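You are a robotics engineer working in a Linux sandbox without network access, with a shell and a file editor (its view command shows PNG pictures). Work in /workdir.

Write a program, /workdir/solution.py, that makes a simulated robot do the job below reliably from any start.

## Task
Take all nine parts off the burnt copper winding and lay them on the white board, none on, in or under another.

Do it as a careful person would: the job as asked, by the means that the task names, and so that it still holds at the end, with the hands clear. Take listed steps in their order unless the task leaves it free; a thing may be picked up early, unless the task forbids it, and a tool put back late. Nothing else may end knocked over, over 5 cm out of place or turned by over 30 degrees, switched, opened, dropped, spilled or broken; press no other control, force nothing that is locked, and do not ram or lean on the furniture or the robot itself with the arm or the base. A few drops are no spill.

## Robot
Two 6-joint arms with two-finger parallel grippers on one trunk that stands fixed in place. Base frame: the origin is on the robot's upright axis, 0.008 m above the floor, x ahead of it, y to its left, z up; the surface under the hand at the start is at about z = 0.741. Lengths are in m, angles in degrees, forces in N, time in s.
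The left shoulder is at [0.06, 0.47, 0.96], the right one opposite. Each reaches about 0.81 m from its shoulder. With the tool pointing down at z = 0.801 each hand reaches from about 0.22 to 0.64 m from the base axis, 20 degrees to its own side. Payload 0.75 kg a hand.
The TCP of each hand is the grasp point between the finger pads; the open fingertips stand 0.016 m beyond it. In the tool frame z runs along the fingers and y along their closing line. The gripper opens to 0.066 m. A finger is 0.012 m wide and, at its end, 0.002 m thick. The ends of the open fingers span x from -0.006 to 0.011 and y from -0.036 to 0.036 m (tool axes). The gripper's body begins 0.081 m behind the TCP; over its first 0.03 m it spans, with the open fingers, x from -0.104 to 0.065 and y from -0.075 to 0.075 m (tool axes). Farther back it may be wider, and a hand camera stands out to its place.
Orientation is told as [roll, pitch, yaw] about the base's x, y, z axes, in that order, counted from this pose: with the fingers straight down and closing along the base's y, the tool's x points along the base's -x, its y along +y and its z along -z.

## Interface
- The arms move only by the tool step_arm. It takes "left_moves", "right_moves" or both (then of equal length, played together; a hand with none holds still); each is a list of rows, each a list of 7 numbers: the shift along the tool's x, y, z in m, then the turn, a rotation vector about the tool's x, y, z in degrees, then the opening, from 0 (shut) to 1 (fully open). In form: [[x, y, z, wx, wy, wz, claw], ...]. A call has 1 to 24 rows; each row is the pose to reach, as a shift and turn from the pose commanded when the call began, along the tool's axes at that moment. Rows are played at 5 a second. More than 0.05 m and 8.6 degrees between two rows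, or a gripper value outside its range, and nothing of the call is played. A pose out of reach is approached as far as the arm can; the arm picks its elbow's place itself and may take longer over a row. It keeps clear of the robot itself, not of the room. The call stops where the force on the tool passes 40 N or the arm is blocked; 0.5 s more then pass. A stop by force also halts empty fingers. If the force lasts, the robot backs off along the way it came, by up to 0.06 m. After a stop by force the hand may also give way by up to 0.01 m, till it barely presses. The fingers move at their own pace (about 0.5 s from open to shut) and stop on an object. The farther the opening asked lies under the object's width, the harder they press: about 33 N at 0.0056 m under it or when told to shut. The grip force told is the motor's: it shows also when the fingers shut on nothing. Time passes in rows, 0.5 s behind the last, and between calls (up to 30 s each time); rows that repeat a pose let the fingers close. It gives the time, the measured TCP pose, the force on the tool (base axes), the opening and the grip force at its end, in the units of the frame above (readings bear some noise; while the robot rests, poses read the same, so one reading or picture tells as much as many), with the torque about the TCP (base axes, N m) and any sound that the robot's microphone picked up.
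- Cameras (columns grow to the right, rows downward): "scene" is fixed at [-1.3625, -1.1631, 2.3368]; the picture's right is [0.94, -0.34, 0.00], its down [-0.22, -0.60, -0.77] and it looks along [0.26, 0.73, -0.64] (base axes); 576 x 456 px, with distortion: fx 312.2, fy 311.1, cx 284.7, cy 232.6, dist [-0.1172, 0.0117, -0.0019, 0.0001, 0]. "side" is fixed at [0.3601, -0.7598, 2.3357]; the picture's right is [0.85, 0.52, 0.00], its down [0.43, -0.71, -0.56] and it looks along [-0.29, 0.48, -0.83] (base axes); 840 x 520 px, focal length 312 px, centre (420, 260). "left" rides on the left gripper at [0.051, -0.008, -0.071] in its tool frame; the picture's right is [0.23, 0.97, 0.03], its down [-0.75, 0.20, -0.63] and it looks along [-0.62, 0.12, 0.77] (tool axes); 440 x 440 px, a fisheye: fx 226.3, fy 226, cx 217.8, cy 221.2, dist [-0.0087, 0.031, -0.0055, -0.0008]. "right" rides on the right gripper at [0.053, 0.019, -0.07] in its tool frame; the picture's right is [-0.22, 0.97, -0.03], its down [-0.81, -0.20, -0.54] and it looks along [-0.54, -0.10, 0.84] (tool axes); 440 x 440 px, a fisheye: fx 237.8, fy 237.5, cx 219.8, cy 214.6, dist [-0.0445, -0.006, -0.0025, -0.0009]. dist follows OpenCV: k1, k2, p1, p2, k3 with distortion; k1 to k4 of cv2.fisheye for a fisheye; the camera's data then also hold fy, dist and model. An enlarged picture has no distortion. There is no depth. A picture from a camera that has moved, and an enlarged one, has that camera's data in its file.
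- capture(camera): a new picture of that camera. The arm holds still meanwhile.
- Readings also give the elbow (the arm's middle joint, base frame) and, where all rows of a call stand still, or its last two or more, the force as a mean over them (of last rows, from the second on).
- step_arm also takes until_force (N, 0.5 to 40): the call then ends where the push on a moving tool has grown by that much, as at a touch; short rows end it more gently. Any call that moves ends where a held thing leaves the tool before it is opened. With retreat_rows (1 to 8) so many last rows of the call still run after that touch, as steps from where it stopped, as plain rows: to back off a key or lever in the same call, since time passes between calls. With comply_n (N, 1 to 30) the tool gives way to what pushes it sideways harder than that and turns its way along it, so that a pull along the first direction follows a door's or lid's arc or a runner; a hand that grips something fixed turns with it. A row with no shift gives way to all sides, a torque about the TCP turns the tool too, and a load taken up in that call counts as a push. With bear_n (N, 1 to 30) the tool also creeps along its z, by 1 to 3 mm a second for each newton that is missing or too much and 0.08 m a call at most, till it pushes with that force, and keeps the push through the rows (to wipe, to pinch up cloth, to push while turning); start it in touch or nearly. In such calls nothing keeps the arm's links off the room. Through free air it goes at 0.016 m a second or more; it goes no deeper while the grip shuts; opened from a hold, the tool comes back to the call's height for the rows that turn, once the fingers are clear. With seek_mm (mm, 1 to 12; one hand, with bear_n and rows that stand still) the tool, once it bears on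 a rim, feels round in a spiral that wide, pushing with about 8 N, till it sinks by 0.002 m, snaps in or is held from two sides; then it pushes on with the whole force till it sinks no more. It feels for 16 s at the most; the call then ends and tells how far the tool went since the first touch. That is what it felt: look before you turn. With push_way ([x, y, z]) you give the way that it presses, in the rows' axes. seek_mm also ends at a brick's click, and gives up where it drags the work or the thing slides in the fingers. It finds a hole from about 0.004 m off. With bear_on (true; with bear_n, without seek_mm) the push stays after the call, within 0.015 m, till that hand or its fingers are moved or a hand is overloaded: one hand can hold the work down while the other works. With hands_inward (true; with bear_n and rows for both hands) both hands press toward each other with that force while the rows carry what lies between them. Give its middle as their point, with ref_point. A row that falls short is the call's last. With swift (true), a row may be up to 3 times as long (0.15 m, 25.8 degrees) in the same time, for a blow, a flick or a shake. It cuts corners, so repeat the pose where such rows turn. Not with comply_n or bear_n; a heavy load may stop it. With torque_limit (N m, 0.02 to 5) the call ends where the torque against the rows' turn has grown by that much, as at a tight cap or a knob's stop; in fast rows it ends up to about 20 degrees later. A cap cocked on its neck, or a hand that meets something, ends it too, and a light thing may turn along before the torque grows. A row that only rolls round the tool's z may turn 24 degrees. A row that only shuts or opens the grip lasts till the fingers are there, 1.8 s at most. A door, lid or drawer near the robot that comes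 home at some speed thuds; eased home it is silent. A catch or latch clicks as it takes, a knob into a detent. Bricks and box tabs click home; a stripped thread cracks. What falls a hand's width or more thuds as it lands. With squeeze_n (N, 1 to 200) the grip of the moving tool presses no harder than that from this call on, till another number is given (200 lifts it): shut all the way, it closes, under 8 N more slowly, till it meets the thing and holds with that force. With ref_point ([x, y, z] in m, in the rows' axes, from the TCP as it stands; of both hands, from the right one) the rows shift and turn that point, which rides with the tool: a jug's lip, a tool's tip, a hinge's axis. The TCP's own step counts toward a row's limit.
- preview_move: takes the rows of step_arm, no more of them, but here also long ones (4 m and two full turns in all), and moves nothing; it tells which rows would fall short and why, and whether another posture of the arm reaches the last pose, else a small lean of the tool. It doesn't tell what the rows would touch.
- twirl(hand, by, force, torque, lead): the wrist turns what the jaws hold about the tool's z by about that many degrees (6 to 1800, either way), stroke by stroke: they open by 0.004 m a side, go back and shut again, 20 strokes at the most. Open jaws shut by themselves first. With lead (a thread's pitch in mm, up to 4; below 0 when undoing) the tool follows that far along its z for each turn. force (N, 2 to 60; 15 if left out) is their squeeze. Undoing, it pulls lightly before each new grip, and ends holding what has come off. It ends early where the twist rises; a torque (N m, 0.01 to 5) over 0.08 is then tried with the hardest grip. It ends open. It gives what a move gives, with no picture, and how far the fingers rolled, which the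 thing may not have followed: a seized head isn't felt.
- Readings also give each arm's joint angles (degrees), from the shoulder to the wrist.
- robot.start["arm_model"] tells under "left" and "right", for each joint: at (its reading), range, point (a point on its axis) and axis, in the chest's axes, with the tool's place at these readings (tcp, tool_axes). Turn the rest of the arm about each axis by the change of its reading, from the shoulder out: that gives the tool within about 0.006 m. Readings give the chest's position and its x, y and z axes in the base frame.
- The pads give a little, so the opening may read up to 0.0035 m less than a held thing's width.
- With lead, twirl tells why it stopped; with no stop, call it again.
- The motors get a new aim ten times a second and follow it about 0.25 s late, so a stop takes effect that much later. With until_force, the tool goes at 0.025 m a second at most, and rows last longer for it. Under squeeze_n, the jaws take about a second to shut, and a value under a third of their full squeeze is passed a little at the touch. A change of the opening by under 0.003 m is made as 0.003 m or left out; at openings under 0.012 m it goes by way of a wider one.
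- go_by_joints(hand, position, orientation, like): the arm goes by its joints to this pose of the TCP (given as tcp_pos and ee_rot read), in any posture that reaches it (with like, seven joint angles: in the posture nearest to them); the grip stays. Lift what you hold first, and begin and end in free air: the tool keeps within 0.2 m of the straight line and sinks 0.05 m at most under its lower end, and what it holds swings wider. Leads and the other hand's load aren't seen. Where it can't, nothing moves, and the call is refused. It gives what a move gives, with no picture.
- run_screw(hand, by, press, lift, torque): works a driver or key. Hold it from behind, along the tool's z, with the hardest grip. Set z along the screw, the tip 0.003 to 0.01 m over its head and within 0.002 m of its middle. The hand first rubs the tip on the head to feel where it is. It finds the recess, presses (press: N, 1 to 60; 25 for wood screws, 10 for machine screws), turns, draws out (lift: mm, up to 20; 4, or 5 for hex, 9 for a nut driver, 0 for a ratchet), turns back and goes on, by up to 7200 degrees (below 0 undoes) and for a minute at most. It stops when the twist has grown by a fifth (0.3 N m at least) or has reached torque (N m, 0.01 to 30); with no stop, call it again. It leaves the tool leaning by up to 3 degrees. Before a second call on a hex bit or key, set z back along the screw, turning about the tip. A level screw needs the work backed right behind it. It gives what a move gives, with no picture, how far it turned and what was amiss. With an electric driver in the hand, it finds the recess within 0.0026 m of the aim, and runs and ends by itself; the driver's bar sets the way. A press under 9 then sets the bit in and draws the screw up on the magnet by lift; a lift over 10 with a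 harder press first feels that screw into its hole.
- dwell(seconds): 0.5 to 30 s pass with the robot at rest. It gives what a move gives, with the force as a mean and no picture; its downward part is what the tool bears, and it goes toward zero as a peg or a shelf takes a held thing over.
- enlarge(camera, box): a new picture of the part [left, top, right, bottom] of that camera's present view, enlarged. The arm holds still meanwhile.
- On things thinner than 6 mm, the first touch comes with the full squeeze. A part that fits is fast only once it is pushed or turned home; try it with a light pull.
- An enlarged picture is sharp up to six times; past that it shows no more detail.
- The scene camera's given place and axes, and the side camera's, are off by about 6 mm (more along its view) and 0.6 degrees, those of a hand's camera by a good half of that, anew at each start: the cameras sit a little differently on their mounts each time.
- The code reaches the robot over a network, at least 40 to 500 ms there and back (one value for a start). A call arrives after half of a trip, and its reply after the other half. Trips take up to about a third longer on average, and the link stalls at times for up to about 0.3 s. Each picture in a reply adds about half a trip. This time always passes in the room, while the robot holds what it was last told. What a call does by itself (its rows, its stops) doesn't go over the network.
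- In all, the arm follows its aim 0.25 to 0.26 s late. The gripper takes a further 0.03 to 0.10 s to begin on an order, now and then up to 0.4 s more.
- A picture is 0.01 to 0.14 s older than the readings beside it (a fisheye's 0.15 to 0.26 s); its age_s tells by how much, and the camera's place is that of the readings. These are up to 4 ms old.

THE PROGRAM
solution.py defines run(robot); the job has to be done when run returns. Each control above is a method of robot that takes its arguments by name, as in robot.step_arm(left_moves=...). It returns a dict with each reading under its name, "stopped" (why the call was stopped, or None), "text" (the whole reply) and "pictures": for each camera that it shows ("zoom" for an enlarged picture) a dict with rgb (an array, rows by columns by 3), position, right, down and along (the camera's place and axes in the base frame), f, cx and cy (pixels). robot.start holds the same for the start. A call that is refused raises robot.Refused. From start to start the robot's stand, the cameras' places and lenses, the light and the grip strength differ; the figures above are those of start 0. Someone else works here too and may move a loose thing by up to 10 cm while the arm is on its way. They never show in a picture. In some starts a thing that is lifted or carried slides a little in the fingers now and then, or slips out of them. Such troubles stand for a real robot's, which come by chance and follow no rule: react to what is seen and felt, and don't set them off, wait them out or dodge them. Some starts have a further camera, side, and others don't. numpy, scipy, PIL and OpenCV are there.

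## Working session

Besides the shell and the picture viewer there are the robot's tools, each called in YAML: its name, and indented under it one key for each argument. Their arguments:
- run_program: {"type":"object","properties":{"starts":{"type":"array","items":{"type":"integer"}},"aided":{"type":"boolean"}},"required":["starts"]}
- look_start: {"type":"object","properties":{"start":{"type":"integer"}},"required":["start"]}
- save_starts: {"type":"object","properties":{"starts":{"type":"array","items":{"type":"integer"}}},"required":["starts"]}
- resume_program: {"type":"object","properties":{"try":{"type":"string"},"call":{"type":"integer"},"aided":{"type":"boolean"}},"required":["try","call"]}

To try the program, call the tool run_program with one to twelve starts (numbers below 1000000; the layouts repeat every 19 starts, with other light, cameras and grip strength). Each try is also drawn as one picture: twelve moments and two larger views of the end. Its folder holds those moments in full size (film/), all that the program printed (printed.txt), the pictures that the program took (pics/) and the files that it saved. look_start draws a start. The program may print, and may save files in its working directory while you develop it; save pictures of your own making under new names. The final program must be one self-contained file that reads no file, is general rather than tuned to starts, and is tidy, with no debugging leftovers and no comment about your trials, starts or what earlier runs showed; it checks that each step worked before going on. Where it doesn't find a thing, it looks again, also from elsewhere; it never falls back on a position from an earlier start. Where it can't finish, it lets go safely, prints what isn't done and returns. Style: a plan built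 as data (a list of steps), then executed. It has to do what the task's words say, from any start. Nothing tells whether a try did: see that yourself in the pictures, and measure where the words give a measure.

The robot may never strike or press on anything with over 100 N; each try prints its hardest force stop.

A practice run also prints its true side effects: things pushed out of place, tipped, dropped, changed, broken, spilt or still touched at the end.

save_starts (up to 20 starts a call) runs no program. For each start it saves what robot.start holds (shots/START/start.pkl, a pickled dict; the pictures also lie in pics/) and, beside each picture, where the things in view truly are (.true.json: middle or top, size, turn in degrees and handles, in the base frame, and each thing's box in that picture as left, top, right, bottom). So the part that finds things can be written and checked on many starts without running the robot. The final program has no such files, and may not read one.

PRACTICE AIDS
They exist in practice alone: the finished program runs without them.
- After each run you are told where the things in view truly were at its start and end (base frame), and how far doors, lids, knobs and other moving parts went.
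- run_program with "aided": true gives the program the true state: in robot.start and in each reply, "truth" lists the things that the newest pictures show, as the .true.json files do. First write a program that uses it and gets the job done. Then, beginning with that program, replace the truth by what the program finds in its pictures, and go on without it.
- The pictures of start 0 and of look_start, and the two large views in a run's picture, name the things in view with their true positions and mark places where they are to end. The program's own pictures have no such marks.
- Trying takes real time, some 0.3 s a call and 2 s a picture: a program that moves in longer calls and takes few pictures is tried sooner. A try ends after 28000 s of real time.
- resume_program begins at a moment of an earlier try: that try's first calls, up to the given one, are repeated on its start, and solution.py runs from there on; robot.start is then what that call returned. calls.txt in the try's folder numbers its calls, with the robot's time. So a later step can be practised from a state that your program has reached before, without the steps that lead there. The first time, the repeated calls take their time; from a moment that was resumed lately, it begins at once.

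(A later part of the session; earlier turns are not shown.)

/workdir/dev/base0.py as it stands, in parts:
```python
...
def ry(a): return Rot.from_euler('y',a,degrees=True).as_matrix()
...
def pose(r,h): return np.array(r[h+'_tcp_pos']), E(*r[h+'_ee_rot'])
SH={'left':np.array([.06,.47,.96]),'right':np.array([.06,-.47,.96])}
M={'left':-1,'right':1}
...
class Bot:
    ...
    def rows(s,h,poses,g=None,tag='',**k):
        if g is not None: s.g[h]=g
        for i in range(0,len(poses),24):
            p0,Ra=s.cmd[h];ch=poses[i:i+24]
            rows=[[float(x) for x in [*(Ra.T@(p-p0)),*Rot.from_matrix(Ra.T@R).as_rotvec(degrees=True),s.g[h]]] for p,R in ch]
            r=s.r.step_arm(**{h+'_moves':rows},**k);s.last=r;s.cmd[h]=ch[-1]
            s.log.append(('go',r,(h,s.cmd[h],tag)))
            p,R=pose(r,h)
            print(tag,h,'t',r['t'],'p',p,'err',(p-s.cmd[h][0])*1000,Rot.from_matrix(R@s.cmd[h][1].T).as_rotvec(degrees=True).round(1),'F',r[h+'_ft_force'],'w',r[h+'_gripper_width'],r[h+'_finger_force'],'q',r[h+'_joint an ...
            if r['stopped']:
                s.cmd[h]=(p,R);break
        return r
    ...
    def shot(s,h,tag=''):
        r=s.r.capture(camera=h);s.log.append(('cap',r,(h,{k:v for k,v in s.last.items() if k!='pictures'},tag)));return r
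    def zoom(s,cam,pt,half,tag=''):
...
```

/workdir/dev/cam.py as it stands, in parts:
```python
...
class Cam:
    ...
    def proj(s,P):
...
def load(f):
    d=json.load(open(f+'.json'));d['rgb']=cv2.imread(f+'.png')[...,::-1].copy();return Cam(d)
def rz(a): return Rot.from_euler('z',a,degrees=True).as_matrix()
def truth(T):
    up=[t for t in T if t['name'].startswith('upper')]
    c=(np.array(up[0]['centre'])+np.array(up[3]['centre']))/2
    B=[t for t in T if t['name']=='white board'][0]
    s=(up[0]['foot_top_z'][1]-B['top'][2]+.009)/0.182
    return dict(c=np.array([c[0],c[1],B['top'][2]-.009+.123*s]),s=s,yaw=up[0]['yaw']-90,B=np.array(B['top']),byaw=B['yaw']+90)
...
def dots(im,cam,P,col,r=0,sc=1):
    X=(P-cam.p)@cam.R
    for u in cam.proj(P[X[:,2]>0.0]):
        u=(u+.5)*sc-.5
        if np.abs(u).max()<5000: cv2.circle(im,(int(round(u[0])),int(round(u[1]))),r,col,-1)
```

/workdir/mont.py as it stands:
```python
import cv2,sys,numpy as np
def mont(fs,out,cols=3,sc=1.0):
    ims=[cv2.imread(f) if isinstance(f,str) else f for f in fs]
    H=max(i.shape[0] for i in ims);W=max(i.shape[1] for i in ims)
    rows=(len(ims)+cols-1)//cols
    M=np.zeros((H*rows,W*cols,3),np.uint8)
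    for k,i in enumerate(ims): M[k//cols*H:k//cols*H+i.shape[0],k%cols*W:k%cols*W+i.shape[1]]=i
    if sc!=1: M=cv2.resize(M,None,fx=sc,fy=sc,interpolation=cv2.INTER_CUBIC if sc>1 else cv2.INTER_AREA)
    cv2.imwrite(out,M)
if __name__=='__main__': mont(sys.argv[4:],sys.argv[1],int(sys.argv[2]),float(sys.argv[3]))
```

View /workdir/tmp/m.png

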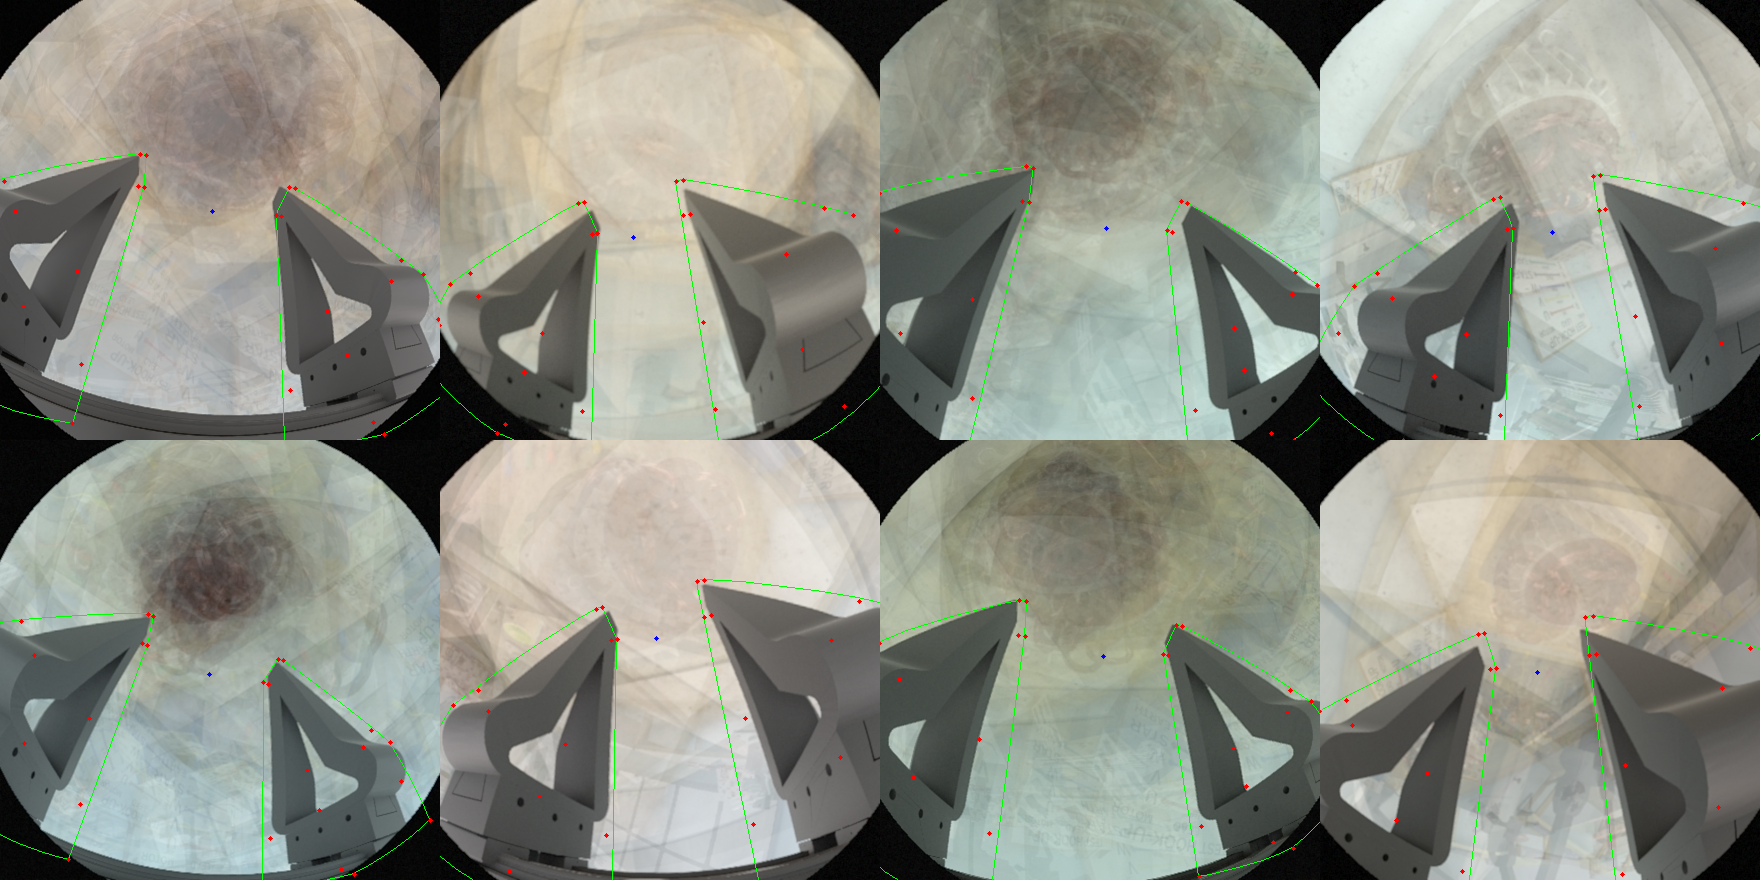

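```bash
cd /workdir; cat > dev/fit0.py <<'E'
from cam import *
from base0 import pose,fk,ik,SH,M,ry
F=np.array([(-6,0,16),(11,0,16),(-6,3,16),(11,3,16),(17,38,-28),(21,40,-38),(18,40,-55),(-18,0,-62),(-25,0,-81),(-25,42,-81),(22,42,-75)])/1000
D=dict(core=.098,bore=.059,slot=.076,slotw=.0058,depth=.075,plate=.135,platez=-.111,rim=.106)
UP=np.array([(64.7,26.8,-69,4.7),(64.7,26.8,0,4.7),(65,27,12,6),(65.5,27.5,32,7),(67.5,22,46,7),(70,11,51,7),(71,0,52,7)])/1000
LO=np.array([(64.7,26.8,-69,4.7),(64.7,26.8,0,4.7),(67,28,9,6),(76,31.5,18,7),(86,25,22,7),(91,12,24,7),(92,0,24,7)])/1000
def chain(K,step=.004):
    K=np.vstack([K,(K*[1,-1,1,1])[-2::-1]]);s=np.r_[0,np.cumsum(np.linalg.norm(np.diff(K[:,:3],axis=0),axis=1))]
    t=np.linspace(0,s[-1],int(s[-1]/step)|1);return np.stack([np.interp(t,s,k) for k in K.T],1)
COILS=[(a,UP) for a in (90,150,210,270)]+[(a,LO) for a in (60,120,180,240,300)]
def unit(v): return v/(np.linalg.norm(v,axis=-1,keepdims=True)+1e-12)
def pol(r,a,z=0):
    r,a,z=np.broadcast_arrays(r,np.radians(a),z);return np.stack([r*np.cos(a),r*np.sin(a),z],-1).reshape(-1,3)
def stator_edges(D=D):
    o=[]
    a=np.arange(0,360,3.);o.append(('core',pol(D['core'],a),pol(1,a+90),pol(1,a),(0,.5,.5),0))
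    a=np.arange(7.5,360,15)[:,None]
    em=np.array([7.5,22.5,52.5,-7.5,-22.5,-52.5])[:,None]
    b=em+[-2,0,2];o.append(('slot',pol(D['slot'],b),pol(1,b+90),pol(1,b),(.4,.4,.2),0))
    for sg in (1,-1):
        r=np.array([.068,.072]);b=em+0*r+sg*np.degrees(D['slotw']/.074);o.append(('slotw',pol(r,b),pol(1,b),pol(sg,b+90),(.4,.4,.2),0))
    z=-np.arange(.008,.07,.012);b=a+0*z;o.append(('bore',pol(D['bore'],b,z),pol(0,b,1),pol(1,b+90),(.6,.2,.2),1))
    for k in range(4):
        t=np.linspace(-.11,.11,18);R=rz(90*k)
        o.append(('plate',np.stack([t*0+D['plate'],t,t*0+D['platez']],1)@R.T,np.tile(R[:,1],(18,1)),np.tile(R[:,0],(18,1)),(1,.3,-.8),0))
    return o
def board_edges():
    o=[]
    for k,(a,b) in enumerate([(.21,.19),(.19,.21)]*2):
        t=np.linspace(-b+.01,b-.01,30);R=rz(90*k)
        o.append(('board',np.stack([t*0+a,t,t*0],1)@R.T,np.tile(R[:,1],(30,1)),np.tile(-R[:,0],(30,1)),(0,.3,.7),0))
    return o
class View(Cam):
    def __init__(s,pic,rd,h):
        super().__init__(pic);s.h=h;s.tp,s.tR=pose(rd,h);w=rd[h+'_gripper_width'];s.q=np.delete(rd[h+'_joint angles'],2);s.rd=rd
        s.p0,s.R0=s.p.copy(),s.R.copy()
        s.img=cv2.GaussianBlur(s.rgb.astype(np.float32),(0,0),.7)
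        m=np.zeros(s.rgb.shape[:2],np.uint8);cv2.circle(m,(220,220),232,1,-1);m[385:]=0;m[:1]=0;m[:,:1]=0;m[:,-1:]=0
        for sg in (1,-1):
            P=(F+[0,w/2,0])*[1,sg,1];P=np.vstack([np.linspace(a,b,6) for a in P for b in P])
            hull=cv2.convexHull(s.proj(s.tp+P@s.tR.T).astype(np.int32));cv2.fillConvexPoly(m,hull,0);cv2.polylines(m,[hull],True,0,24)
        s.free=m;s.d=np.zeros(6)
    def set(s,d):
        s.d=np.array(d);Q=Rot.from_rotvec(d[3:]).as_matrix();s.R=Q@s.R0;s.p=s.tp+d[:3]+Q@(s.p0-s.tp)
    def samp(s,im,uv,m=cv2.INTER_LINEAR):
        uv=np.clip(uv,-99,999).astype(np.float32);return cv2.remap(im,uv[...,0],uv[...,1],m)
def world_edges(T,D=D):
    R=rz(T['yaw']);Rb=rz(T['byaw'])
    E=[(n,T['c']+T['s']*P@R.T,t@R.T,S@R.T,c,k) for n,P,t,S,c,k in stator_edges(D)]+[(n,T['B']+P@Rb.T,t@Rb.T,S@Rb.T,c,k) for n,P,t,S,c,k in board_edges()]
    return dict(name=np.concatenate([[e[0]]*len(e[1]) for e in E]),P=np.vstack([e[1] for e in E]),T=np.vstack([e[2] for e in E]),S=np.vstack([e[3] for e in E]),ch=np.vstack([[e[4]]*len(e[1]) for e in E]),ridge=np.concatenate([[e[5]]*len(e[1]) for e in E]).astype(bool))
SPH=np.vstack([np.c_[chain(K)[:,:3]@rz(a).T,chain(K)[:,3]] for a,K in COILS]);SPH=SPH[SPH[:,2]>0]
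def visible(v,T,P):
    R=rz(T['yaw']);Q=(P-T['c'])@R/T['s'];C=(v.p-T['c'])@R/T['s'];d=unit(C-Q)
    rel=SPH[None,:,:3]-Q[:,None];t=np.maximum((rel*d[:,None]).sum(-1),0)
    vis=(np.linalg.norm(rel-t[...,None]*d[:,None],axis=-1)>SPH[:,3]+.002).all(1)
    tt=np.clip(-Q[:,2]/np.maximum(d[:,2],1e-3),0,np.linalg.norm(C-Q,axis=1));top=Q+d*tt[:,None]
    ins=(np.hypot(Q[:,0],Q[:,1])<.065)&(Q[:,2]<-.001)
    vis&=~ins|((np.hypot(top[:,0],top[:,1])<.058)&((-unit(Q[:,:2])*unit(d[:,:2])).sum(1)>.5))
    t=np.clip(-(Q[:,:2]*d[:,:2]).sum(1)/((d[:,:2]**2).sum(1)+1e-9),0,tt);near=Q+d*t[:,None]
    vis&=ins|(Q[:,2]>-.001)|(np.hypot(near[:,0],near[:,1])>.122)
    t=(0.83-P[:,2])/(v.p[2]-P[:,2]);vis&=(t<0)|((P+(v.p-P)*t[:,None])[:,0]>.19)
    vis&=P[:,0]>.2
    vis&=unit(P-v.p)@v.R[:,2]>.3
    return vis&(v.samp(v.free,v.proj(P)[None],cv2.INTER_NEAREST)[0]>0)
def profiles(v,E,i,W):
    P=E['P'][i];uv=v.proj(P);t=unit(v.proj(P+1e-4*E['T'][i])-uv);n=t[:,::-1]*[1,-1];n*=np.sign(((v.proj(P+1e-4*E['S'][i])-uv)*n).sum(1))[:,None]
    o=np.arange(-W-3,W+3.1,.5);g=uv[:,None]+o[None,:,None]*n[:,None]
    val=sum(v.samp(v.img,g+k*t[:,None]) for k in (-1.2,0,1.2))/3+10;fr=v.samp(v.free,g,cv2.INTER_NEAREST)>0
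    sh=lambda a,k:a[:,6+k:a.shape[1]-6+k]
    ch=E['ch'][i][:,None]
    base=cv2.blur(val,(21,1))
    step=((sh(val,2)-sh(val,-2))/sh(base,0)*ch).sum(-1)
    rid=np.minimum(((sh(val,6)-sh(val,0))/sh(base,0)*ch).sum(-1),((sh(val,-6)-sh(val,0))/sh(base,0)*ch).sum(-1))
    return uv,n,np.where(E['ridge'][i][:,None],rid,step)*sh(fr,6)*sh(fr,-6)
def jac(v,P,n):
    d=v.d.copy();u0=v.proj(P);J=[]
    for k in range(6):
        v.set(d+1e-5*np.eye(6)[k]);J.append(((v.proj(P)-u0)*n).sum(1)/1e-5)
    v.set(d);return np.array(J).T
SIG=np.array([.006]*3+[.05]*3)
rng=np.random.default_rng(0)
def coarse(v,T,E):
    i=np.flatnonzero(visible(v,T,E['P']));W=40
    if len(i)<20: return
    uv,n,r=profiles(v,E,i,W);J=jac(v,E['P'][i],n);r=np.tanh(np.maximum(r-.05,0)*3).astype(np.float32)
    cand=rng.normal(size=(6000,6))*SIG;k=np.arange(len(i))
    for w,sp in ((17,.3),(13,.2),(9,.15),(7,.1),(5,.07),(5,.05),(3,.03),(3,.03)):
        rr=cv2.blur(cv2.dilate(r,np.ones((1,w//2*2+1))),(w,1));rr-=rr.mean(1,keepdims=True);rr[:,[0,-1]]=0
        idx=np.clip(np.rint(2*((cand-v.d)@J.T+W)).astype(int),0,r.shape[1]-1)
        sc=rr[k,idx].sum(1)-.5*((cand/SIG)**2).sum(1)
        top=cand[np.argsort(-sc)[:100]]
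        C=np.linalg.inv(np.diag(1/SIG**2)*4+J.T@J/len(J)/(sp*10)**2)
        cand=np.vstack([top,np.repeat(top,15,0)+rng.normal(size=(1500,6))@np.linalg.cholesky(C).T])
    v.set(top[0])
def match(v,T,E,W):
    i=np.flatnonzero(visible(v,T,E['P']))
    if len(i)<5: return i,np.zeros((0,2)),np.zeros((0,2)),0
    uv,n,r=profiles(v,E,i,W);k=r.argmax(1);a=np.arange(len(i));good=(r[a,k]>.1)&(k>0)&(k<r.shape[1]-1);k=np.clip(k,1,r.shape[1]-2)
    off=(k+.5*(r[a,k-1]-r[a,k+1])/np.minimum(r[a,k-1]-2*r[a,k]+r[a,k+1],-1e-6))/2-W
    return i[good],(uv+off[:,None]*n)[good],n[good],len(i)
def fine(v,T,E):
    for W,c in ((5,2),(4,1),(3,.7),(3,.7)):
        i,uv,n,N=match(v,T,E,W)
        if N<10: v.stat=(0,0,0);v.cov=np.diag(SIG**2);v.m=None;return
        for it in range(4):
            J=jac(v,E['P'][i],n);e=((uv-v.proj(E['P'][i]))*n).sum(1);w=1/(1+(e/c)**2)/1.5**2
            H=J.T@(J*w[:,None])+np.diag(1/SIG**2);v.set(v.d+np.linalg.solve(H,J.T@(w*e)-v.d/SIG**2))
    v.cov=np.linalg.inv(H);v.stat=(N,int((abs(e)<1).sum()),np.median(abs(e)));v.m=(i,uv,n,e)
def views(L): return [View(e[1]['pictures'][e[2][0]],e[2][1],e[2][0]) for e in L if e[0]=='cap']
if __name__=='__main__':
    ims=[];allv={}
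    for s in (0,3,5,6,8,12):
        L=pickle.load(open(f'runs/004_start{s}/log.pkl','rb'));T=truth(L[0][1]['truth']);E=world_edges(T);V=views(L);res={}
        for k,v in enumerate(V):
            coarse(v,T,E);fine(v,T,E)
            if s in (3,): print(s,k,v.h[0],v.stat[:2],(v.d[:3]*1000).round(1),np.degrees(v.d[3:]).round(1),np.degrees(v.tR.T@v.d[3:]).round(1),(np.sqrt(np.diag(v.cov))[:3]*1000).round(1))
            if v.m:
                for nm,e in zip(E['name'][v.m[0]],v.m[3]): res.setdefault(str(nm),[]).append(e)
            if s in (3,5,8) and k in (1,8):
                im=cv2.resize((255*(v.rgb[...,::-1]/255)**.6).astype(np.uint8),None,fx=2,fy=2,interpolation=cv2.INTER_CUBIC);dots(im,v,E['P'][visible(v,T,E['P'])],(0,0,255),1,2);dots(im,v,E['P'][v.m[0][abs(v.m[3])<1]],(0,255,0),1,2)
                dots(im,v,T['c']+T['s']*SPH[:,:3]@rz(T['yaw']).T,(255,255,0),1,2);ims.append(im[:480,130:750])
        print(s,{k:(len(e),round(float(np.median(e)),2),round(float(np.median(np.abs(e))),2)) for k,e in res.items()});print([round(v.stat[1]/max(v.stat[0],1),1) for v in V])
        allv[s]=(T,[(v.d,v.cov,v.stat,v.m) for v in V])
    pickle.dump(allv,open('tmp/fits.pkl','wb'))
    mont(ims,'tmp/m.png',3)
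E
time python3 dev/fit0.py
```

```text
0 {'core': (901, 0.18, 0.26), 'slot': (291, -0.18, 0.24), 'slotw': (387, -0.3, 0.33), 'bore': (1060, -0.0, 0.21), 'plate': (454, -0.2, 0.41), 'board': (1575, 0.0, 0.19)}
[0.7, 0.8, 0.9, 0.9, 0.7, 0.9, 0.8, 0.8, 0.9, 0.9, 1.0, 0.9, 0.9, 0.7, 1.0, 0.9, 0.9, 0.7, 0.8, 0.8, 0.9, 0.9, 0.8, 0.9, 0.9, 0.8, 0.8, 0.8, 0.5, 0.8, 0.8]
3 0 l (189, 164) [ 9.7 -1.6 -5.5] [ 1.2 -0.7  0.1] [-1.3 -0.3  0. ] [1.8 1.5 0.9]
3 1 l (238, 198) [-7.5 -2.7 -9.4] [ 1.3  0.3 -0. ] [ 1.3  0.1 -0.2] [1.  0.5 1.2]
3 2 l (222, 200) [ 7.8 -4.8 -4.3] [ 0.6 -0.7 -0.4] [-0.9  0.2  0.4] [1.1 0.8 0.8]
3 3 l (218, 150) [-5.1  0.1 -6. ] [ 1.  -0.7  0.3] [ 0.5  1.1 -0.4] [1.4 1.3 1.5]
3 4 l (228, 170) [-5.9 -7.5 -5.2] [ 1.6 -0.5  0.4] [-0.5  1.3 -0.8] [1.3 0.5 1.1]
3 5 l (162, 128) [-6.3  4.1 -6.8] [ 1.3 -0.4 -0.3] [1.4 0.1 0.1] [0.9 0.5 0.7]
3 6 l (133, 111) [ 0.8  0.3 -5.2] [ 0.5 -0.9 -1. ] [-1.3  0.4  0.4] [2.3 1.3 1.3]
3 7 l (177, 158) [ 1.1 -4.9 -5.6] [ 0.8 -0.8 -0.8] [-0.7  0.7  1. ] [1.  0.8 0.9]
3 8 l (163, 143) [ 3.2  9.9 -2.4] [ 1.1 -0.3 -0.1] [ 0.5 -1.  -0.3] [1.  1.  1.1]
3 9 l (165, 148) [ 1.4 -2.6 -7.1] [ 1.2 -1.4  0.1] [-1.6 -0.5 -0.8] [1.2 1.2 1.2]
3 10 l (142, 122) [ 8.5 -6.1 -4.8] [ 1.9 -0.4 -0.3] [-1.9 -0.1  0.8] [1.3 1.4 0.9]
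3 11 l (125, 109) [ 2.2  1.5 -8.1] [ 2.1  0.6 -0.7] [-0.1 -2.2  0.6] [1.4 1.  1.2]
3 12 l (185, 152) [ -0.  -10.6  -3.6] [ 2.2 -0.1 -0.1] [-1.4  1.6  0.2] [0.7 0.6 0.8]
3 13 l (158, 129) [ 1.2 -2.4 -6.8] [ 0.5 -0.9  0. ] [-0.8  0.6 -0.1] [1.2 0.7 1.1]
3 14 l (147, 120) [-1.3  4.  -2.3] [ 0.5 -0.7 -0.3] [0.3 0.7 0.3] [1.4 1.4 1.5]
3 15 l (207, 188) [ 4.8 -3.2 -4.9] [ 0.6 -0.8 -0. ] [-1.   0.  -0.1] [1.4 0.8 1. ]
3 16 r (212, 179) [-1.1  5.2  7.1] [ 4.1  0.8 -6.1] [2.6 1.4 6.7] [3.  1.8 1.4]
3 17 r (72, 60) [-0.6  3.8 -8. ] [ 3.3 -0.  -5.7] [-2.1  2.3  5.8] [3.8 4.2 1.5]
3 18 r (182, 145) [-1.7 -0.   4.7] [ 6.1  1.7 -4.8] [ 3.4 -0.3  7.1] [3.4 2.1 2.2]
3 19 r (182, 160) [ 1.6 -0.2  1.7] [ 3.9  0.3 -6. ] [3.4 0.5 6.3] [2.7 2.9 2.9]
3 20 r (146, 102) [ 2.1  7.4 -9.3] [ 2.4 -0.2 -5.8] [-2.8 -1.5  5.5] [3.  2.6 1.4]
3 21 r (113, 100) [ 2.5 -1.6  1.1] [ 0.   0.6 -6.6] [-1.3 -1.6  6.3] [2.6 3.2 2.5]
3 22 r (231, 212) [-2.6  0.1  7. ] [ 2.8  3.6 -5.3] [-2.  -0.7  6.6] [1.1 1.2 0.9]
3 23 r (192, 165) [-0.3  6.6  8. ] [ 3.   2.9 -5.3] [ 2.3 -0.4  6.3] [1.7 1.  1. ]
3 24 r (155, 129) [-1.5  1.4  4.7] [ 2.   3.1 -6.5] [ 0.4 -2.6  7. ] [1.3 0.9 0.8]
3 25 r (124, 95) [3.4 2.1 2.5] [ 1.4  1.  -6.7] [1.1 2.7 6.3] [2.3 3.9 3.5]
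3 26 r (37, 25) [-0.4 -0.7  0. ] [ 1.5  0.5 -4.8] [-2.3  1.1  4.4] [4.9 5.2 1.5]
3 27 r (25, 20) [-1.3  1.5 -4.2] [ 2.8 -1.1 -3.4] [-2.8  0.5  3.6] [5.7 5.3 3.3]
3 28 r (101, 48) [ 2.  -5.1 -0.4] [ 0.  -0.4 -6.2] [3.5 0.2 5.2] [3.  2.6 4.7]
3 29 r (20, 16) [-1.2  0.6 -3.9] [ 4.5  0.3 -3.3] [-2.8  0.9  4.7] [5.7 5.3 2.5]
3 30 r (44, 36) [1.1 2.8 2.9] [ 5.2 -0.9 -3.9] [ 2.3 -2.8  5.5] [5.4 4.3 4.3]
3 {'core': (1107, 0.16, 0.23), 'slot': (271, -0.29, 0.32), 'slotw': (360, -0.33, 0.34), 'bore': (920, 0.02, 0.29), 'plate': (442, 0.15, 0.41), 'board': (1119, -0.09, 0.18)}
[0.9, 0.8, 0.9, 0.7, 0.7, 0.8, 0.8, 0.9, 0.9, 0.9, 0.9, 0.9, 0.8, 0.8, 0.8, 0.9, 0.8, 0.8, 0.8, 0.9, 0.7, 0.9, 0.9, 0.9, 0.8, 0.8, 0.7, 0.8, 0.5, 0.8, 0.8]
5 {'core': (853, 0.13, 0.2), 'slot': (262, -0.16, 0.25), 'slotw': (341, -0.19, 0.24), 'bore': (865, -0.01, 0.24), 'plate': (372, -0.09, 0.29), 'board': (921, -0.03, 0.13)}
[0.8, 0.9, 0.8, 0.8, 0.7, 0.9, 0.9, 0.8, 0.8, 0.7, 0.8, 0.8, 0.9, 0.8, 0.9, 1.0, 0.9, 0.8, 0.9, 1.0, 0.9, 0.9, 0.9, 0.9, 0.9, 0.9, 1.0, 1.0, 0.0, 1.0, 0.5]
6 {'core': (849, 0.2, 0.25), 'slot': (260, -0.24, 0.29), 'slotw': (351, -0.33, 0.33), 'bore': (1058, -0.05, 0.23), 'plate': (416, -0.08, 0.29), 'board': (1419, 0.03, 0.11)}
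[0.9, 0.9, 0.9, 0.7, 0.9, 0.9, 0.9, 0.9, 0.9, 0.9, 0.7, 0.9, 0.9, 0.9, 0.9, 0.8, 0.8, 0.9, 0.9, 0.8, 0.8, 0.9, 0.9, 0.9, 0.9, 0.9, 1.0, 0.8, 0.9, 0.9, 1.0]
8 {'core': (1114, 0.2, 0.29), 'slot': (275, -0.15, 0.28), 'slotw': (347, -0.24, 0.28), 'bore': (974, -0.03, 0.23), 'plate': (608, 0.01, 0.31), 'board': (1488, -0.06, 0.16)}
[0.9, 0.8, 0.9, 0.7, 0.8, 0.9, 0.8, 0.8, 0.9, 0.9, 0.7, 0.8, 0.7, 0.9, 0.9, 0.9, 0.8, 0.8, 0.9, 0.8, 0.8, 0.8, 0.9, 0.9, 0.9, 0.9, 0.9, 1.0, 0.8, 1.0, 0.7]
12 {'core': (1024, 0.29, 0.33), 'slot': (237, -0.29, 0.35), 'slotw': (325, -0.19, 0.27), 'bore': (724, -0.04, 0.2), 'plate': (595, -0.09, 0.26), 'board': (1480, -0.02, 0.15)}
[0.8, 0.9, 0.8, 0.8, 0.8, 0.9, 1.0, 0.9, 1.0, 0.9, 1.0, 0.8, 1.0, 1.0, 0.9, 0.9, 0.7, 0.8, 0.9, 1.0, 0.9, 0.8, 0.9, 0.9, 0.9, 0.8, 1.0, 0.9, 0.9, 1.0, 0.9]
real	0m12.089s
user	0m23.434s
sys	0m0.188s
```

View /workdir/tmp/m.png

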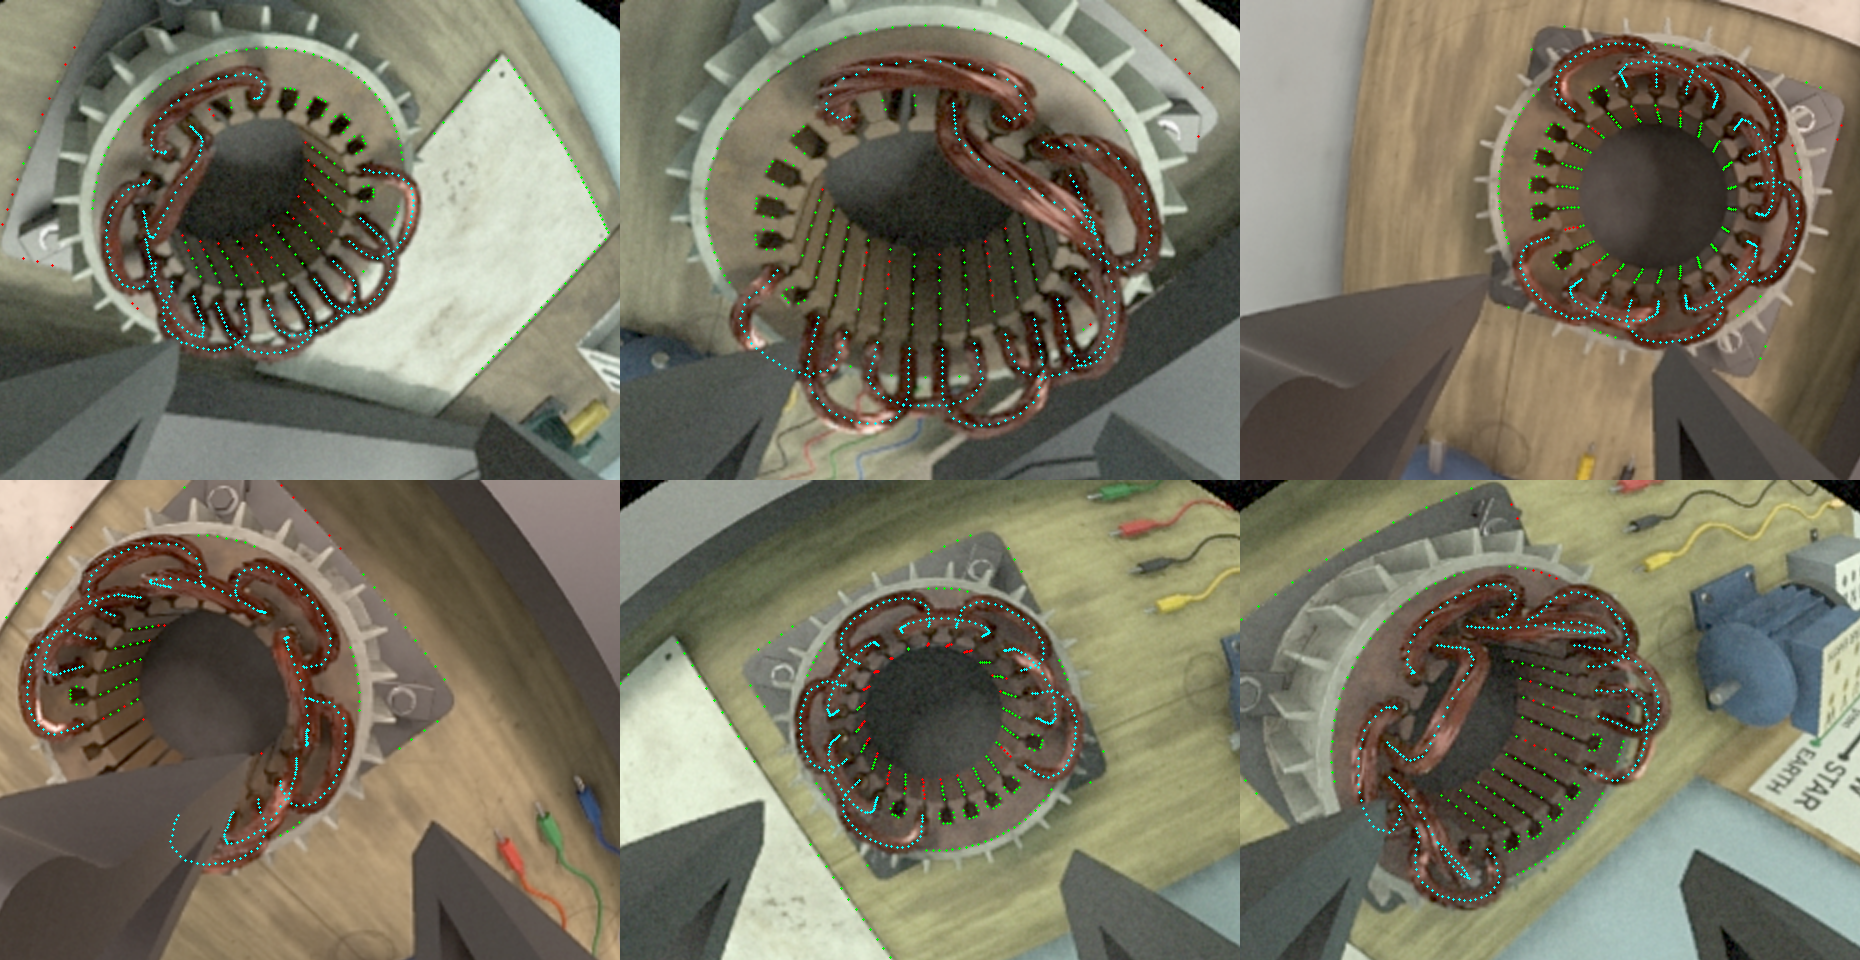

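```bash
cd /workdir; cat > /tmp/a.py <<'E'
import sys;sys.path.insert(0,'/workdir/dev')
from fit0 import *
A=pickle.load(open('tmp/fits.pkl','rb'))
def jacob(h,q):
    m=M[h];A=rz(m*q[0]);B=A@ry(q[1]+q[2]);C=B@rz(m*q[3]);R=C@ry(q[4])@rz(m*q[5])
    e=SH[h]+A@ry(q[1])@[.06,0,.3];w=e+.3*B[:,2];p=w+.2*R[:,2]
    ax=np.array([[0,0,m],A[:,1],A[:,1],m*B[:,2],C[:,1],m*R[:,2]]);pt=np.array([SH[h],SH[h],e,w,w,w])
    ms=[(.8,SH[h]+.7*(e-SH[h]),2),(.75,e+.18*B[:,2],3),(.7,w+.09*R[:,2]-.012*R[:,0],6)]
    tau=np.array([sum(np.cross(c-pt[j],[0,0,-9.8*mm])@ax[j] for mm,c,n in ms if j<n) for j in range(6)])
    return np.vstack([np.cross(ax,p-pt).T,ax.T]),tau
data={}
for s,(T,F_) in A.items():
    L=pickle.load(open(f'runs/004_start{s}/log.pkl','rb'));V=views(L)
    for h in M: data[s,h]=[(v.q,v.tR,v.p0-v.tp,f[0],f[1],np.r_[v.rd[h+'_ft_force'],v.rd[h+'_torque']]) for v,f in zip(V,F_) if v.h==h and f[2][0]>60 and f[2][1]/f[2][0]>.68]
def sk(v): return np.cross(np.eye(3),v)
for mode in ('off','off+sag','off+sag+back','off+sag+back+fr'):
    allr=[];chi=[]
    for (s,h),D_ in data.items():
        X=[];W=[];Y=[]
        for q,R,off,d,cov,ft in D_:
            J,tau=jacob(h,q);Z=np.zeros((3,3));tf=J.T@ft
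            X.append(np.hstack([np.block([[R,sk(off)@R],[Z,R]]),J,J*tau,J*np.tanh(tau/.02),J*np.tanh(tf/.1)]));Y.append(d)
            I=np.linalg.inv(cov);I2=(I-np.diag(1/SIG**2))*4+1e-3*np.diag(1/SIG**2);Y[-1]=np.linalg.solve(I2,4*I@d)
            W.append(np.linalg.inv(np.linalg.inv(I2)+np.diag([.0007]*3+[.003]*3)**2))
        pr=np.r_[[.004]*3,[.007]*3,[.01]*3,[.05]*3,np.array([1e-9,.005,.005,.05,.05,.1]) if 'sag' in mode else [1e-9]*6,np.array([1e-9,1e-9,1e-9,.01,.01,.01]) if 'back' in mode else [1e-9]*6,[.003]*3+[.01]*3 if 'fr' in mode else [1e-9]*6]
        x=np.linalg.solve(sum(a.T@w@a for a,w in zip(X,W))+np.diag(1/pr**2),sum(a.T@w@y for a,w,y in zip(X,W,Y)))
        r=np.array([y-a@x for a,y in zip(X,Y)]);chi+=[e@w@e for e,w in zip(r,W)]
        allr+=[e for e,d in zip(r,D_) if np.trace(d[4][:3,:3])<6e-6]
        if mode=='off+sag+back+fr': print(s,h[0],(x[:3]*1000).round(1),np.degrees(x[6:12]).round(1),np.degrees(x[13:18]).round(2),np.degrees(x[21:24]).round(1),np.degrees(x[24:]).round(1))
    print(mode,np.std(allr,0)*np.r_[[1000]*3,[57.3]*3],np.mean(chi),np.median(chi))
E
python3 /tmp/a.py
```

```text
off [2.0866 1.689  1.3735 0.5023 0.4785 0.5797] 33.50975635292554 19.834095397070527
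off+sag [2.1338 1.6623 1.3313 0.4244 0.4136 0.5743] 28.898836961702262 17.04957988363669
off+sag+back [2.109  1.6349 1.3367 0.4235 0.42   0.5633] 28.014303234073957 16.45937894911986
0 l [-1.5  3.1  0.6] [ 2.  -0.9 -0.1 -4.4 -0.9  0.7] [ 0.08 -0.04  1.84  0.88  0.64] [-0. -0. -0.] [ 0.  -0.1  0.3 -0.1 -0.3  0.1]
0 r [ 1.5 -1.4  5.4] [-1.1  0.3 -0.5  2.2  1.3  2.1] [-0.09  0.11 -0.39  3.96  0.69] [ 0.2 -0.2  0.1] [ 0.  -0.1 -0.1 -0.1  0.4 -0.3]
3 l [-6.1 -2.7  9. ] [ 0.4  0.5 -0.  -1.4  0.6  0.2] [-0.06 -0.18 -0.08  0.82  1.82] [ 0. -0.  0.] [ 0.  -0.   0.   0.  -0.   0.1]
3 r [0.4 1.3 0.8] [-0.2 -1.5  1.6  1.7 -2.5  6. ] [ 0.07 -0.11  1.36  2.7   4.34] [-0.  -0.5  0. ] [-0.1 -0.   0.   0.1  0.1 -0. ]
5 l [-5.4 -2.2  5.9] [-0.4  0.1 -0.1  1.2  0.6  0.7] [-0.05 -0.09  0.91  0.68  5.32] [0.  0.1 0.2] [-0.  -0.1  0.2 -0.   0.  -0.4]
5 r [ 1.9  1.9 -0.8] [ 0.   0.4  0.2 -1.2 -0.7 -5.1] [-0.02 -0.25 -1.62  2.59 -2.45] [0.4 1.2 0.1] [ 0.   0.   0.2 -0.2 -0.1  0.8]
6 l [-2.   1.3  0.9] [ 0.1  1.9 -0.9 -1.4  2.1  2. ] [-0.09 -0.24 -0.09 -0.02 -0.34] [-0.1  0.2  0.1] [ 0.1 -0.  -0.   0.2  0.   0.3]
6 r [-0.2 -0.7 -1.5] [-0.8 -0.   0.2  2.3 -0.2  1.2] [-0.   -0.18  0.42  0.61  1.17] [ 0.  -0.2 -0.1] [ 0.2 -0.   0.1  0.1 -0.2  0.4]
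8 l [-5.6  2.6 12.9] [ 0.1 -0.1  0.  -1.4  2.1  0.5] [-0.07 -0.52  1.71  2.08 -8.94] [0.3 0.2 0.9] [-0.3 -0.2  0.4 -0.3 -0.3  1.4]
8 r [-1.8  5.4  1.9] [ 0.3  0.6  1.1 -0.9 -0.7 -0.4] [-0.07 -0.43 -0.14  2.81 -3.13] [ 0.2 -0.4 -0.8] [ 0.2 -0.1 -0.2 -0.2  0.   0.5]
12 l [-4.7  1.   8.9] [ 0.5  0.6 -0.6 -2.2  1.7  5.3] [-0.01 -0.26  0.53  1.86 -3.23] [-0.1 -0.1  0.2] [ 0.1 -0.   0.   0.2 -0.1  0.5]
12 r [-3.7 -1.3 -1.3] [-0.5  0.2 -0.1  1.5  0.5  1.3] [ 0.01 -0.15 -0.03  0.29 -0.97] [-0.  -0.   0.1] [-0.   0.1 -0.  -0.1  0.   0.5]
off+sag+back+fr [1.8785 1.7133 1.2818 0.3896 0.4075 0.4641] 23.998185950791207 15.558097480769359
```

```bash
cd /workdir; cat > /tmp/b.py <<'E'
import sys;sys.path.insert(0,'/workdir/dev')
from fit0 import *
A=pickle.load(open('tmp/fits.pkl','rb'))
names=['s','cx','cy','cz','yaw','bore','slot','slotw','plate','platez','bx','by','byaw','fl','cxl','cyl','kl','fr','cxr','cyr','kr']
pr=np.array([.03,.001,.001,.005,.3,.002,.002,.002,.003,.004,.003,.003,.3]+[.03,3,3,.02]*2)
out={}
for s,(T,F_) in A.items():
    L=pickle.load(open(f'runs/004_start{s}/log.pkl','rb'));V=views(L)
    for v,f in zip(V,F_): v.set(f[0]);v.m=f[3];v.f0=v.f.copy();v.c0=v.c.copy();v.k0=np.array(v.k);v.good=f[2][0]>60 and f[2][1]/f[2][0]>.68
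    def apply(x):
        T2=dict(T,s=T['s']*(1+x[0]),c=T['c']+x[1:4],yaw=T['yaw']+x[4],byaw=T['byaw']+x[12]);D2=dict(D)
        for k,n in enumerate(names[5:10]): D2[n]+=x[5+k]
        E=world_edges(T2,D2);b=E['name']=='board';Rb=rz(T2['byaw']);E['P'][b]=T['B']+(((E['P'][b]-T['B'])@Rb)*[1+x[10]/.21*0,1+x[11]/.19,1])@Rb.T
        for v in V:
            y=x[13:17] if v.h=='left' else x[17:21];v.f=v.f0*(1+y[0]);v.c=v.c0+y[1:3];v.k=v.k0+[y[3],0,0,0]
        return T2,E
    G=[v for v in V if v.good];x=np.zeros(len(pr))
    res=lambda E:[((v.m[1]-v.proj(E['P'][v.m[0]]))*v.m[2]).sum(1) for v in G]
    for it in range(8):
        Jg=[res(apply(x+1e-3*pr*np.eye(len(x))[k])[1]) for k in range(len(x))];T2,E=apply(x);r0=res(E)
        H=np.eye(len(x));g=-x/pr;st=[]
        for j,v in enumerate(G):
            Ja=np.array([(r0[j]-Jg[k][j])/1e-3 for k in range(len(x))]).T;Jb=jac(v,E['P'][v.m[0]],v.m[2]);e=r0[j];w=1/(1+(e/.4)**2)/.4**2
            Hb=np.linalg.inv(Jb.T@(Jb*w[:,None])+np.diag(1/SIG**2));gb=Jb.T@(w*e)-v.d/SIG**2;C=Ja.T@(Jb*w[:,None])
            H+=Ja.T@(Ja*w[:,None])-C@Hb@C.T;g+=Ja.T@(w*e)-C@Hb@gb;st.append((Hb,gb,C))
        dx=np.linalg.solve(H,g);x+=dx*pr
        for v,(Hb,gb,C) in zip(G,st): v.set(v.d+Hb@(gb-C.T@dx))
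    T2,E=apply(x)
    print(s,round(T['s'],3),'med',np.median(np.abs(np.concatenate(res(E)))).round(3),' '.join(f'{n}={a*(1000 if p<.01 else 100 if p<.1 else 1):.1f}' for n,a,p in zip(names,x,pr)))
    for v in V: fine(v,T2,E)
    out[s]=(T2,[(v.d,v.cov,v.stat,v.m,v.f,v.c,v.k) for v in V])
print(' '.join(f'{n}={a*(1000 if p<.01 else 100 if p<.1 else 1):.2f}' for n,a,p in zip(names,np.sqrt(np.diag(np.linalg.inv(H)))*pr,pr)))
pickle.dump(out,open('tmp/fits2.pkl','wb'))
E
python3 /tmp/b.py; sed -i 's/fits.pkl/fits2.pkl/' /tmp/a.py; python3 /tmp/a.py
```

```text
0 1.0 med 0.164 s=1.6 cx=0.0 cy=1.2 cz=-2.5 yaw=0.1 bore=-0.7 slot=-0.4 slotw=-0.4 plate=-1.9 platez=0.5 bx=0.0 by=1.0 byaw=0.0 fl=-0.1 cxl=1.3 cyl=-0.9 kl=0.1 fr=0.3 cxr=0.2 cyr=1.5 kr=-0.3
3 0.973 med 0.169 s=1.9 cx=-1.0 cy=0.7 cz=-0.8 yaw=-0.0 bore=-0.8 slot=-0.6 slotw=-0.4 plate=-1.2 platez=-0.5 bx=0.0 by=0.3 byaw=-0.1 fl=0.4 cxl=2.6 cyl=1.0 kl=-0.1 fr=-0.2 cxr=2.5 cyr=1.2 kr=-0.1
5 0.857 med 0.149 s=1.6 cx=0.7 cy=0.7 cz=-0.8 yaw=-0.2 bore=-0.9 slot=-0.5 slotw=-0.3 plate=-2.0 platez=2.7 bx=0.0 by=0.3 byaw=-0.3 fl=-0.0 cxl=1.2 cyl=0.2 kl=0.1 fr=0.2 cxr=-0.3 cyr=-0.4 kr=-0.6
6 1.0 med 0.145 s=1.6 cx=-0.5 cy=0.4 cz=-1.3 yaw=-0.1 bore=-0.8 slot=-0.6 slotw=-0.4 plate=-1.2 platez=-0.0 bx=0.0 by=0.0 byaw=0.1 fl=-0.1 cxl=1.2 cyl=1.2 kl=-0.1 fr=-0.3 cxr=0.5 cyr=-1.9 kr=-0.1
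8 0.918 med 0.149 s=1.8 cx=-0.3 cy=0.2 cz=-0.9 yaw=0.3 bore=-0.6 slot=-0.5 slotw=-0.4 plate=-1.7 platez=-0.7 bx=0.0 by=0.0 byaw=0.2 fl=0.3 cxl=1.0 cyl=0.9 kl=-0.2 fr=-0.3 cxr=0.2 cyr=0.6 kr=-0.1
12 0.945 med 0.13 s=2.3 cx=-0.0 cy=0.2 cz=-1.4 yaw=-0.0 bore=-0.8 slot=-0.7 slotw=-0.3 plate=-2.2 platez=2.2 bx=0.0 by=-0.2 byaw=0.0 fl=0.4 cxl=0.1 cyl=1.6 kl=-0.2 fr=-0.4 cxr=1.8 cyr=0.5 kr=-0.2
s=0.09 cx=0.66 cy=0.14 cz=0.15 yaw=0.11 bore=0.05 slot=0.05 slotw=0.03 plate=0.08 platez=0.22 bx=3.00 by=0.11 byaw=0.11 fl=0.10 cxl=0.38 cyl=0.33 kl=0.07 fr=0.14 cxr=0.54 cyr=0.59 kr=0.07
off [1.4524 1.4415 1.4866 0.4005 0.3544 0.5717] 28.279168070697143 12.904056502755557
off+sag [1.5216 1.3646 1.3131 0.3626 0.3238 0.5489] 24.28109113274215 11.432521339940859
off+sag+back [1.5035 1.331  1.3145 0.3604 0.3264 0.5362] 23.383472999434684 11.004543727245167
0 l [-0.2  3.2 -1.6] [ 2.  -0.8  0.2 -4.4 -1.4  0.8] [ 0.07  0.03  1.61  0.06 -0.43] [-0.  0. -0.] [-0.  -0.1  0.2 -0.1 -0.1  0.1]
0 r [ 2.8 -1.6  3.5] [-1.   0.2 -0.7  2.1  0.9  2.2] [-0.08  0.3  -0.63  2.59 -1.96] [ 0.1 -0.2  0.2] [ 0.  -0.  -0.2 -0.   0.4 -0.2]
3 l [-4.9 -3.3  4.1] [ 0.5  0.   0.  -1.5  0.3  0.6] [ 0.02 -0.05  0.09 -0.24  1.07] [-0.  0.  0.] [ 0.  -0.  -0.1 -0.   0.1  0.2]
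3 r [2.1 1.9 1.7] [-0.1 -2.   2.1  1.6 -3.1  5.8] [0.06 0.05 0.9  3.08 0.73] [ 0.  -0.6 -0.1] [-0.1 -0.   0.   0.1  0.1  0.3]
5 l [-4.2 -2.   3.8] [-0.4 -0.2 -0.   1.1  0.6  0.6] [ 0.02 -0.12  0.7   0.54  2.95] [0.  0.1 0.2] [-0.1 -0.   0.1  0.   0.  -0.4]
5 r [ 3.5  0.3 -2.1] [ 0.1  0.1  0.5 -1.4 -1.4 -4.9] [-0.03 -0.06 -1.88  1.98 -4.6 ] [0.4 1.1 0. ] [ 0.1 -0.1  0.4 -0.1 -0.2  0.9]
6 l [-1.   1.3 -0.9] [ 0.2  1.7 -0.7 -1.5  1.9  2.3] [-0.09 -0.2  -0.19 -0.48 -1.57] [-0.1  0.2  0.1] [ 0.  -0.  -0.   0.1  0.   0.4]
6 r [-0.7 -1.1 -2.1] [-0.7 -0.4  0.7  2.3 -1.2  0.9] [-0.03  0.09 -0.18 -0.12  0.9 ] [ 0.1 -0.2 -0.1] [ 0.2  0.   0.1  0.2 -0.2  0.4]
8 l [-3.8  2.9  7.4] [ 0.3 -0.1 -0.1 -1.5  1.8  0.9] [  0.03  -0.44   1.61   1.49 -11.99] [0.3 0.2 0.6] [-0.4 -0.1  0.2 -0.3 -0.1  1.5]
8 r [-1.5  4.4  4.5] [ 0.4  0.1  1.3 -1.1 -1.  -0.4] [-0.06 -0.32 -0.21  3.53 -3.99] [ 0.3 -0.4 -0.9] [ 0.1 -0.  -0.2 -0.1  0.1  0.8]
12 l [-2.   1.1  3.6] [ 0.6  0.5 -0.8 -2.3  1.4  5.4] [ 0.04 -0.15 -0.08  0.6  -1.38] [-0.1 -0.1  0. ] [ 0.1  0.  -0.1  0.1  0.   0.5]
12 r [-2.6 -0.5  0.3] [-0.7 -0.5  0.6  1.6 -0.4  1. ] [-0.01  0.03  0.62  0.52 -0.69] [-0.1 -0.1 -0. ] [ 0.1 -0.1  0.1  0.  -0.   0.6]
off+sag+back+fr [1.3218 1.4179 1.2443 0.3262 0.2978 0.424 ] 19.60333981741039 8.590872131047872
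```

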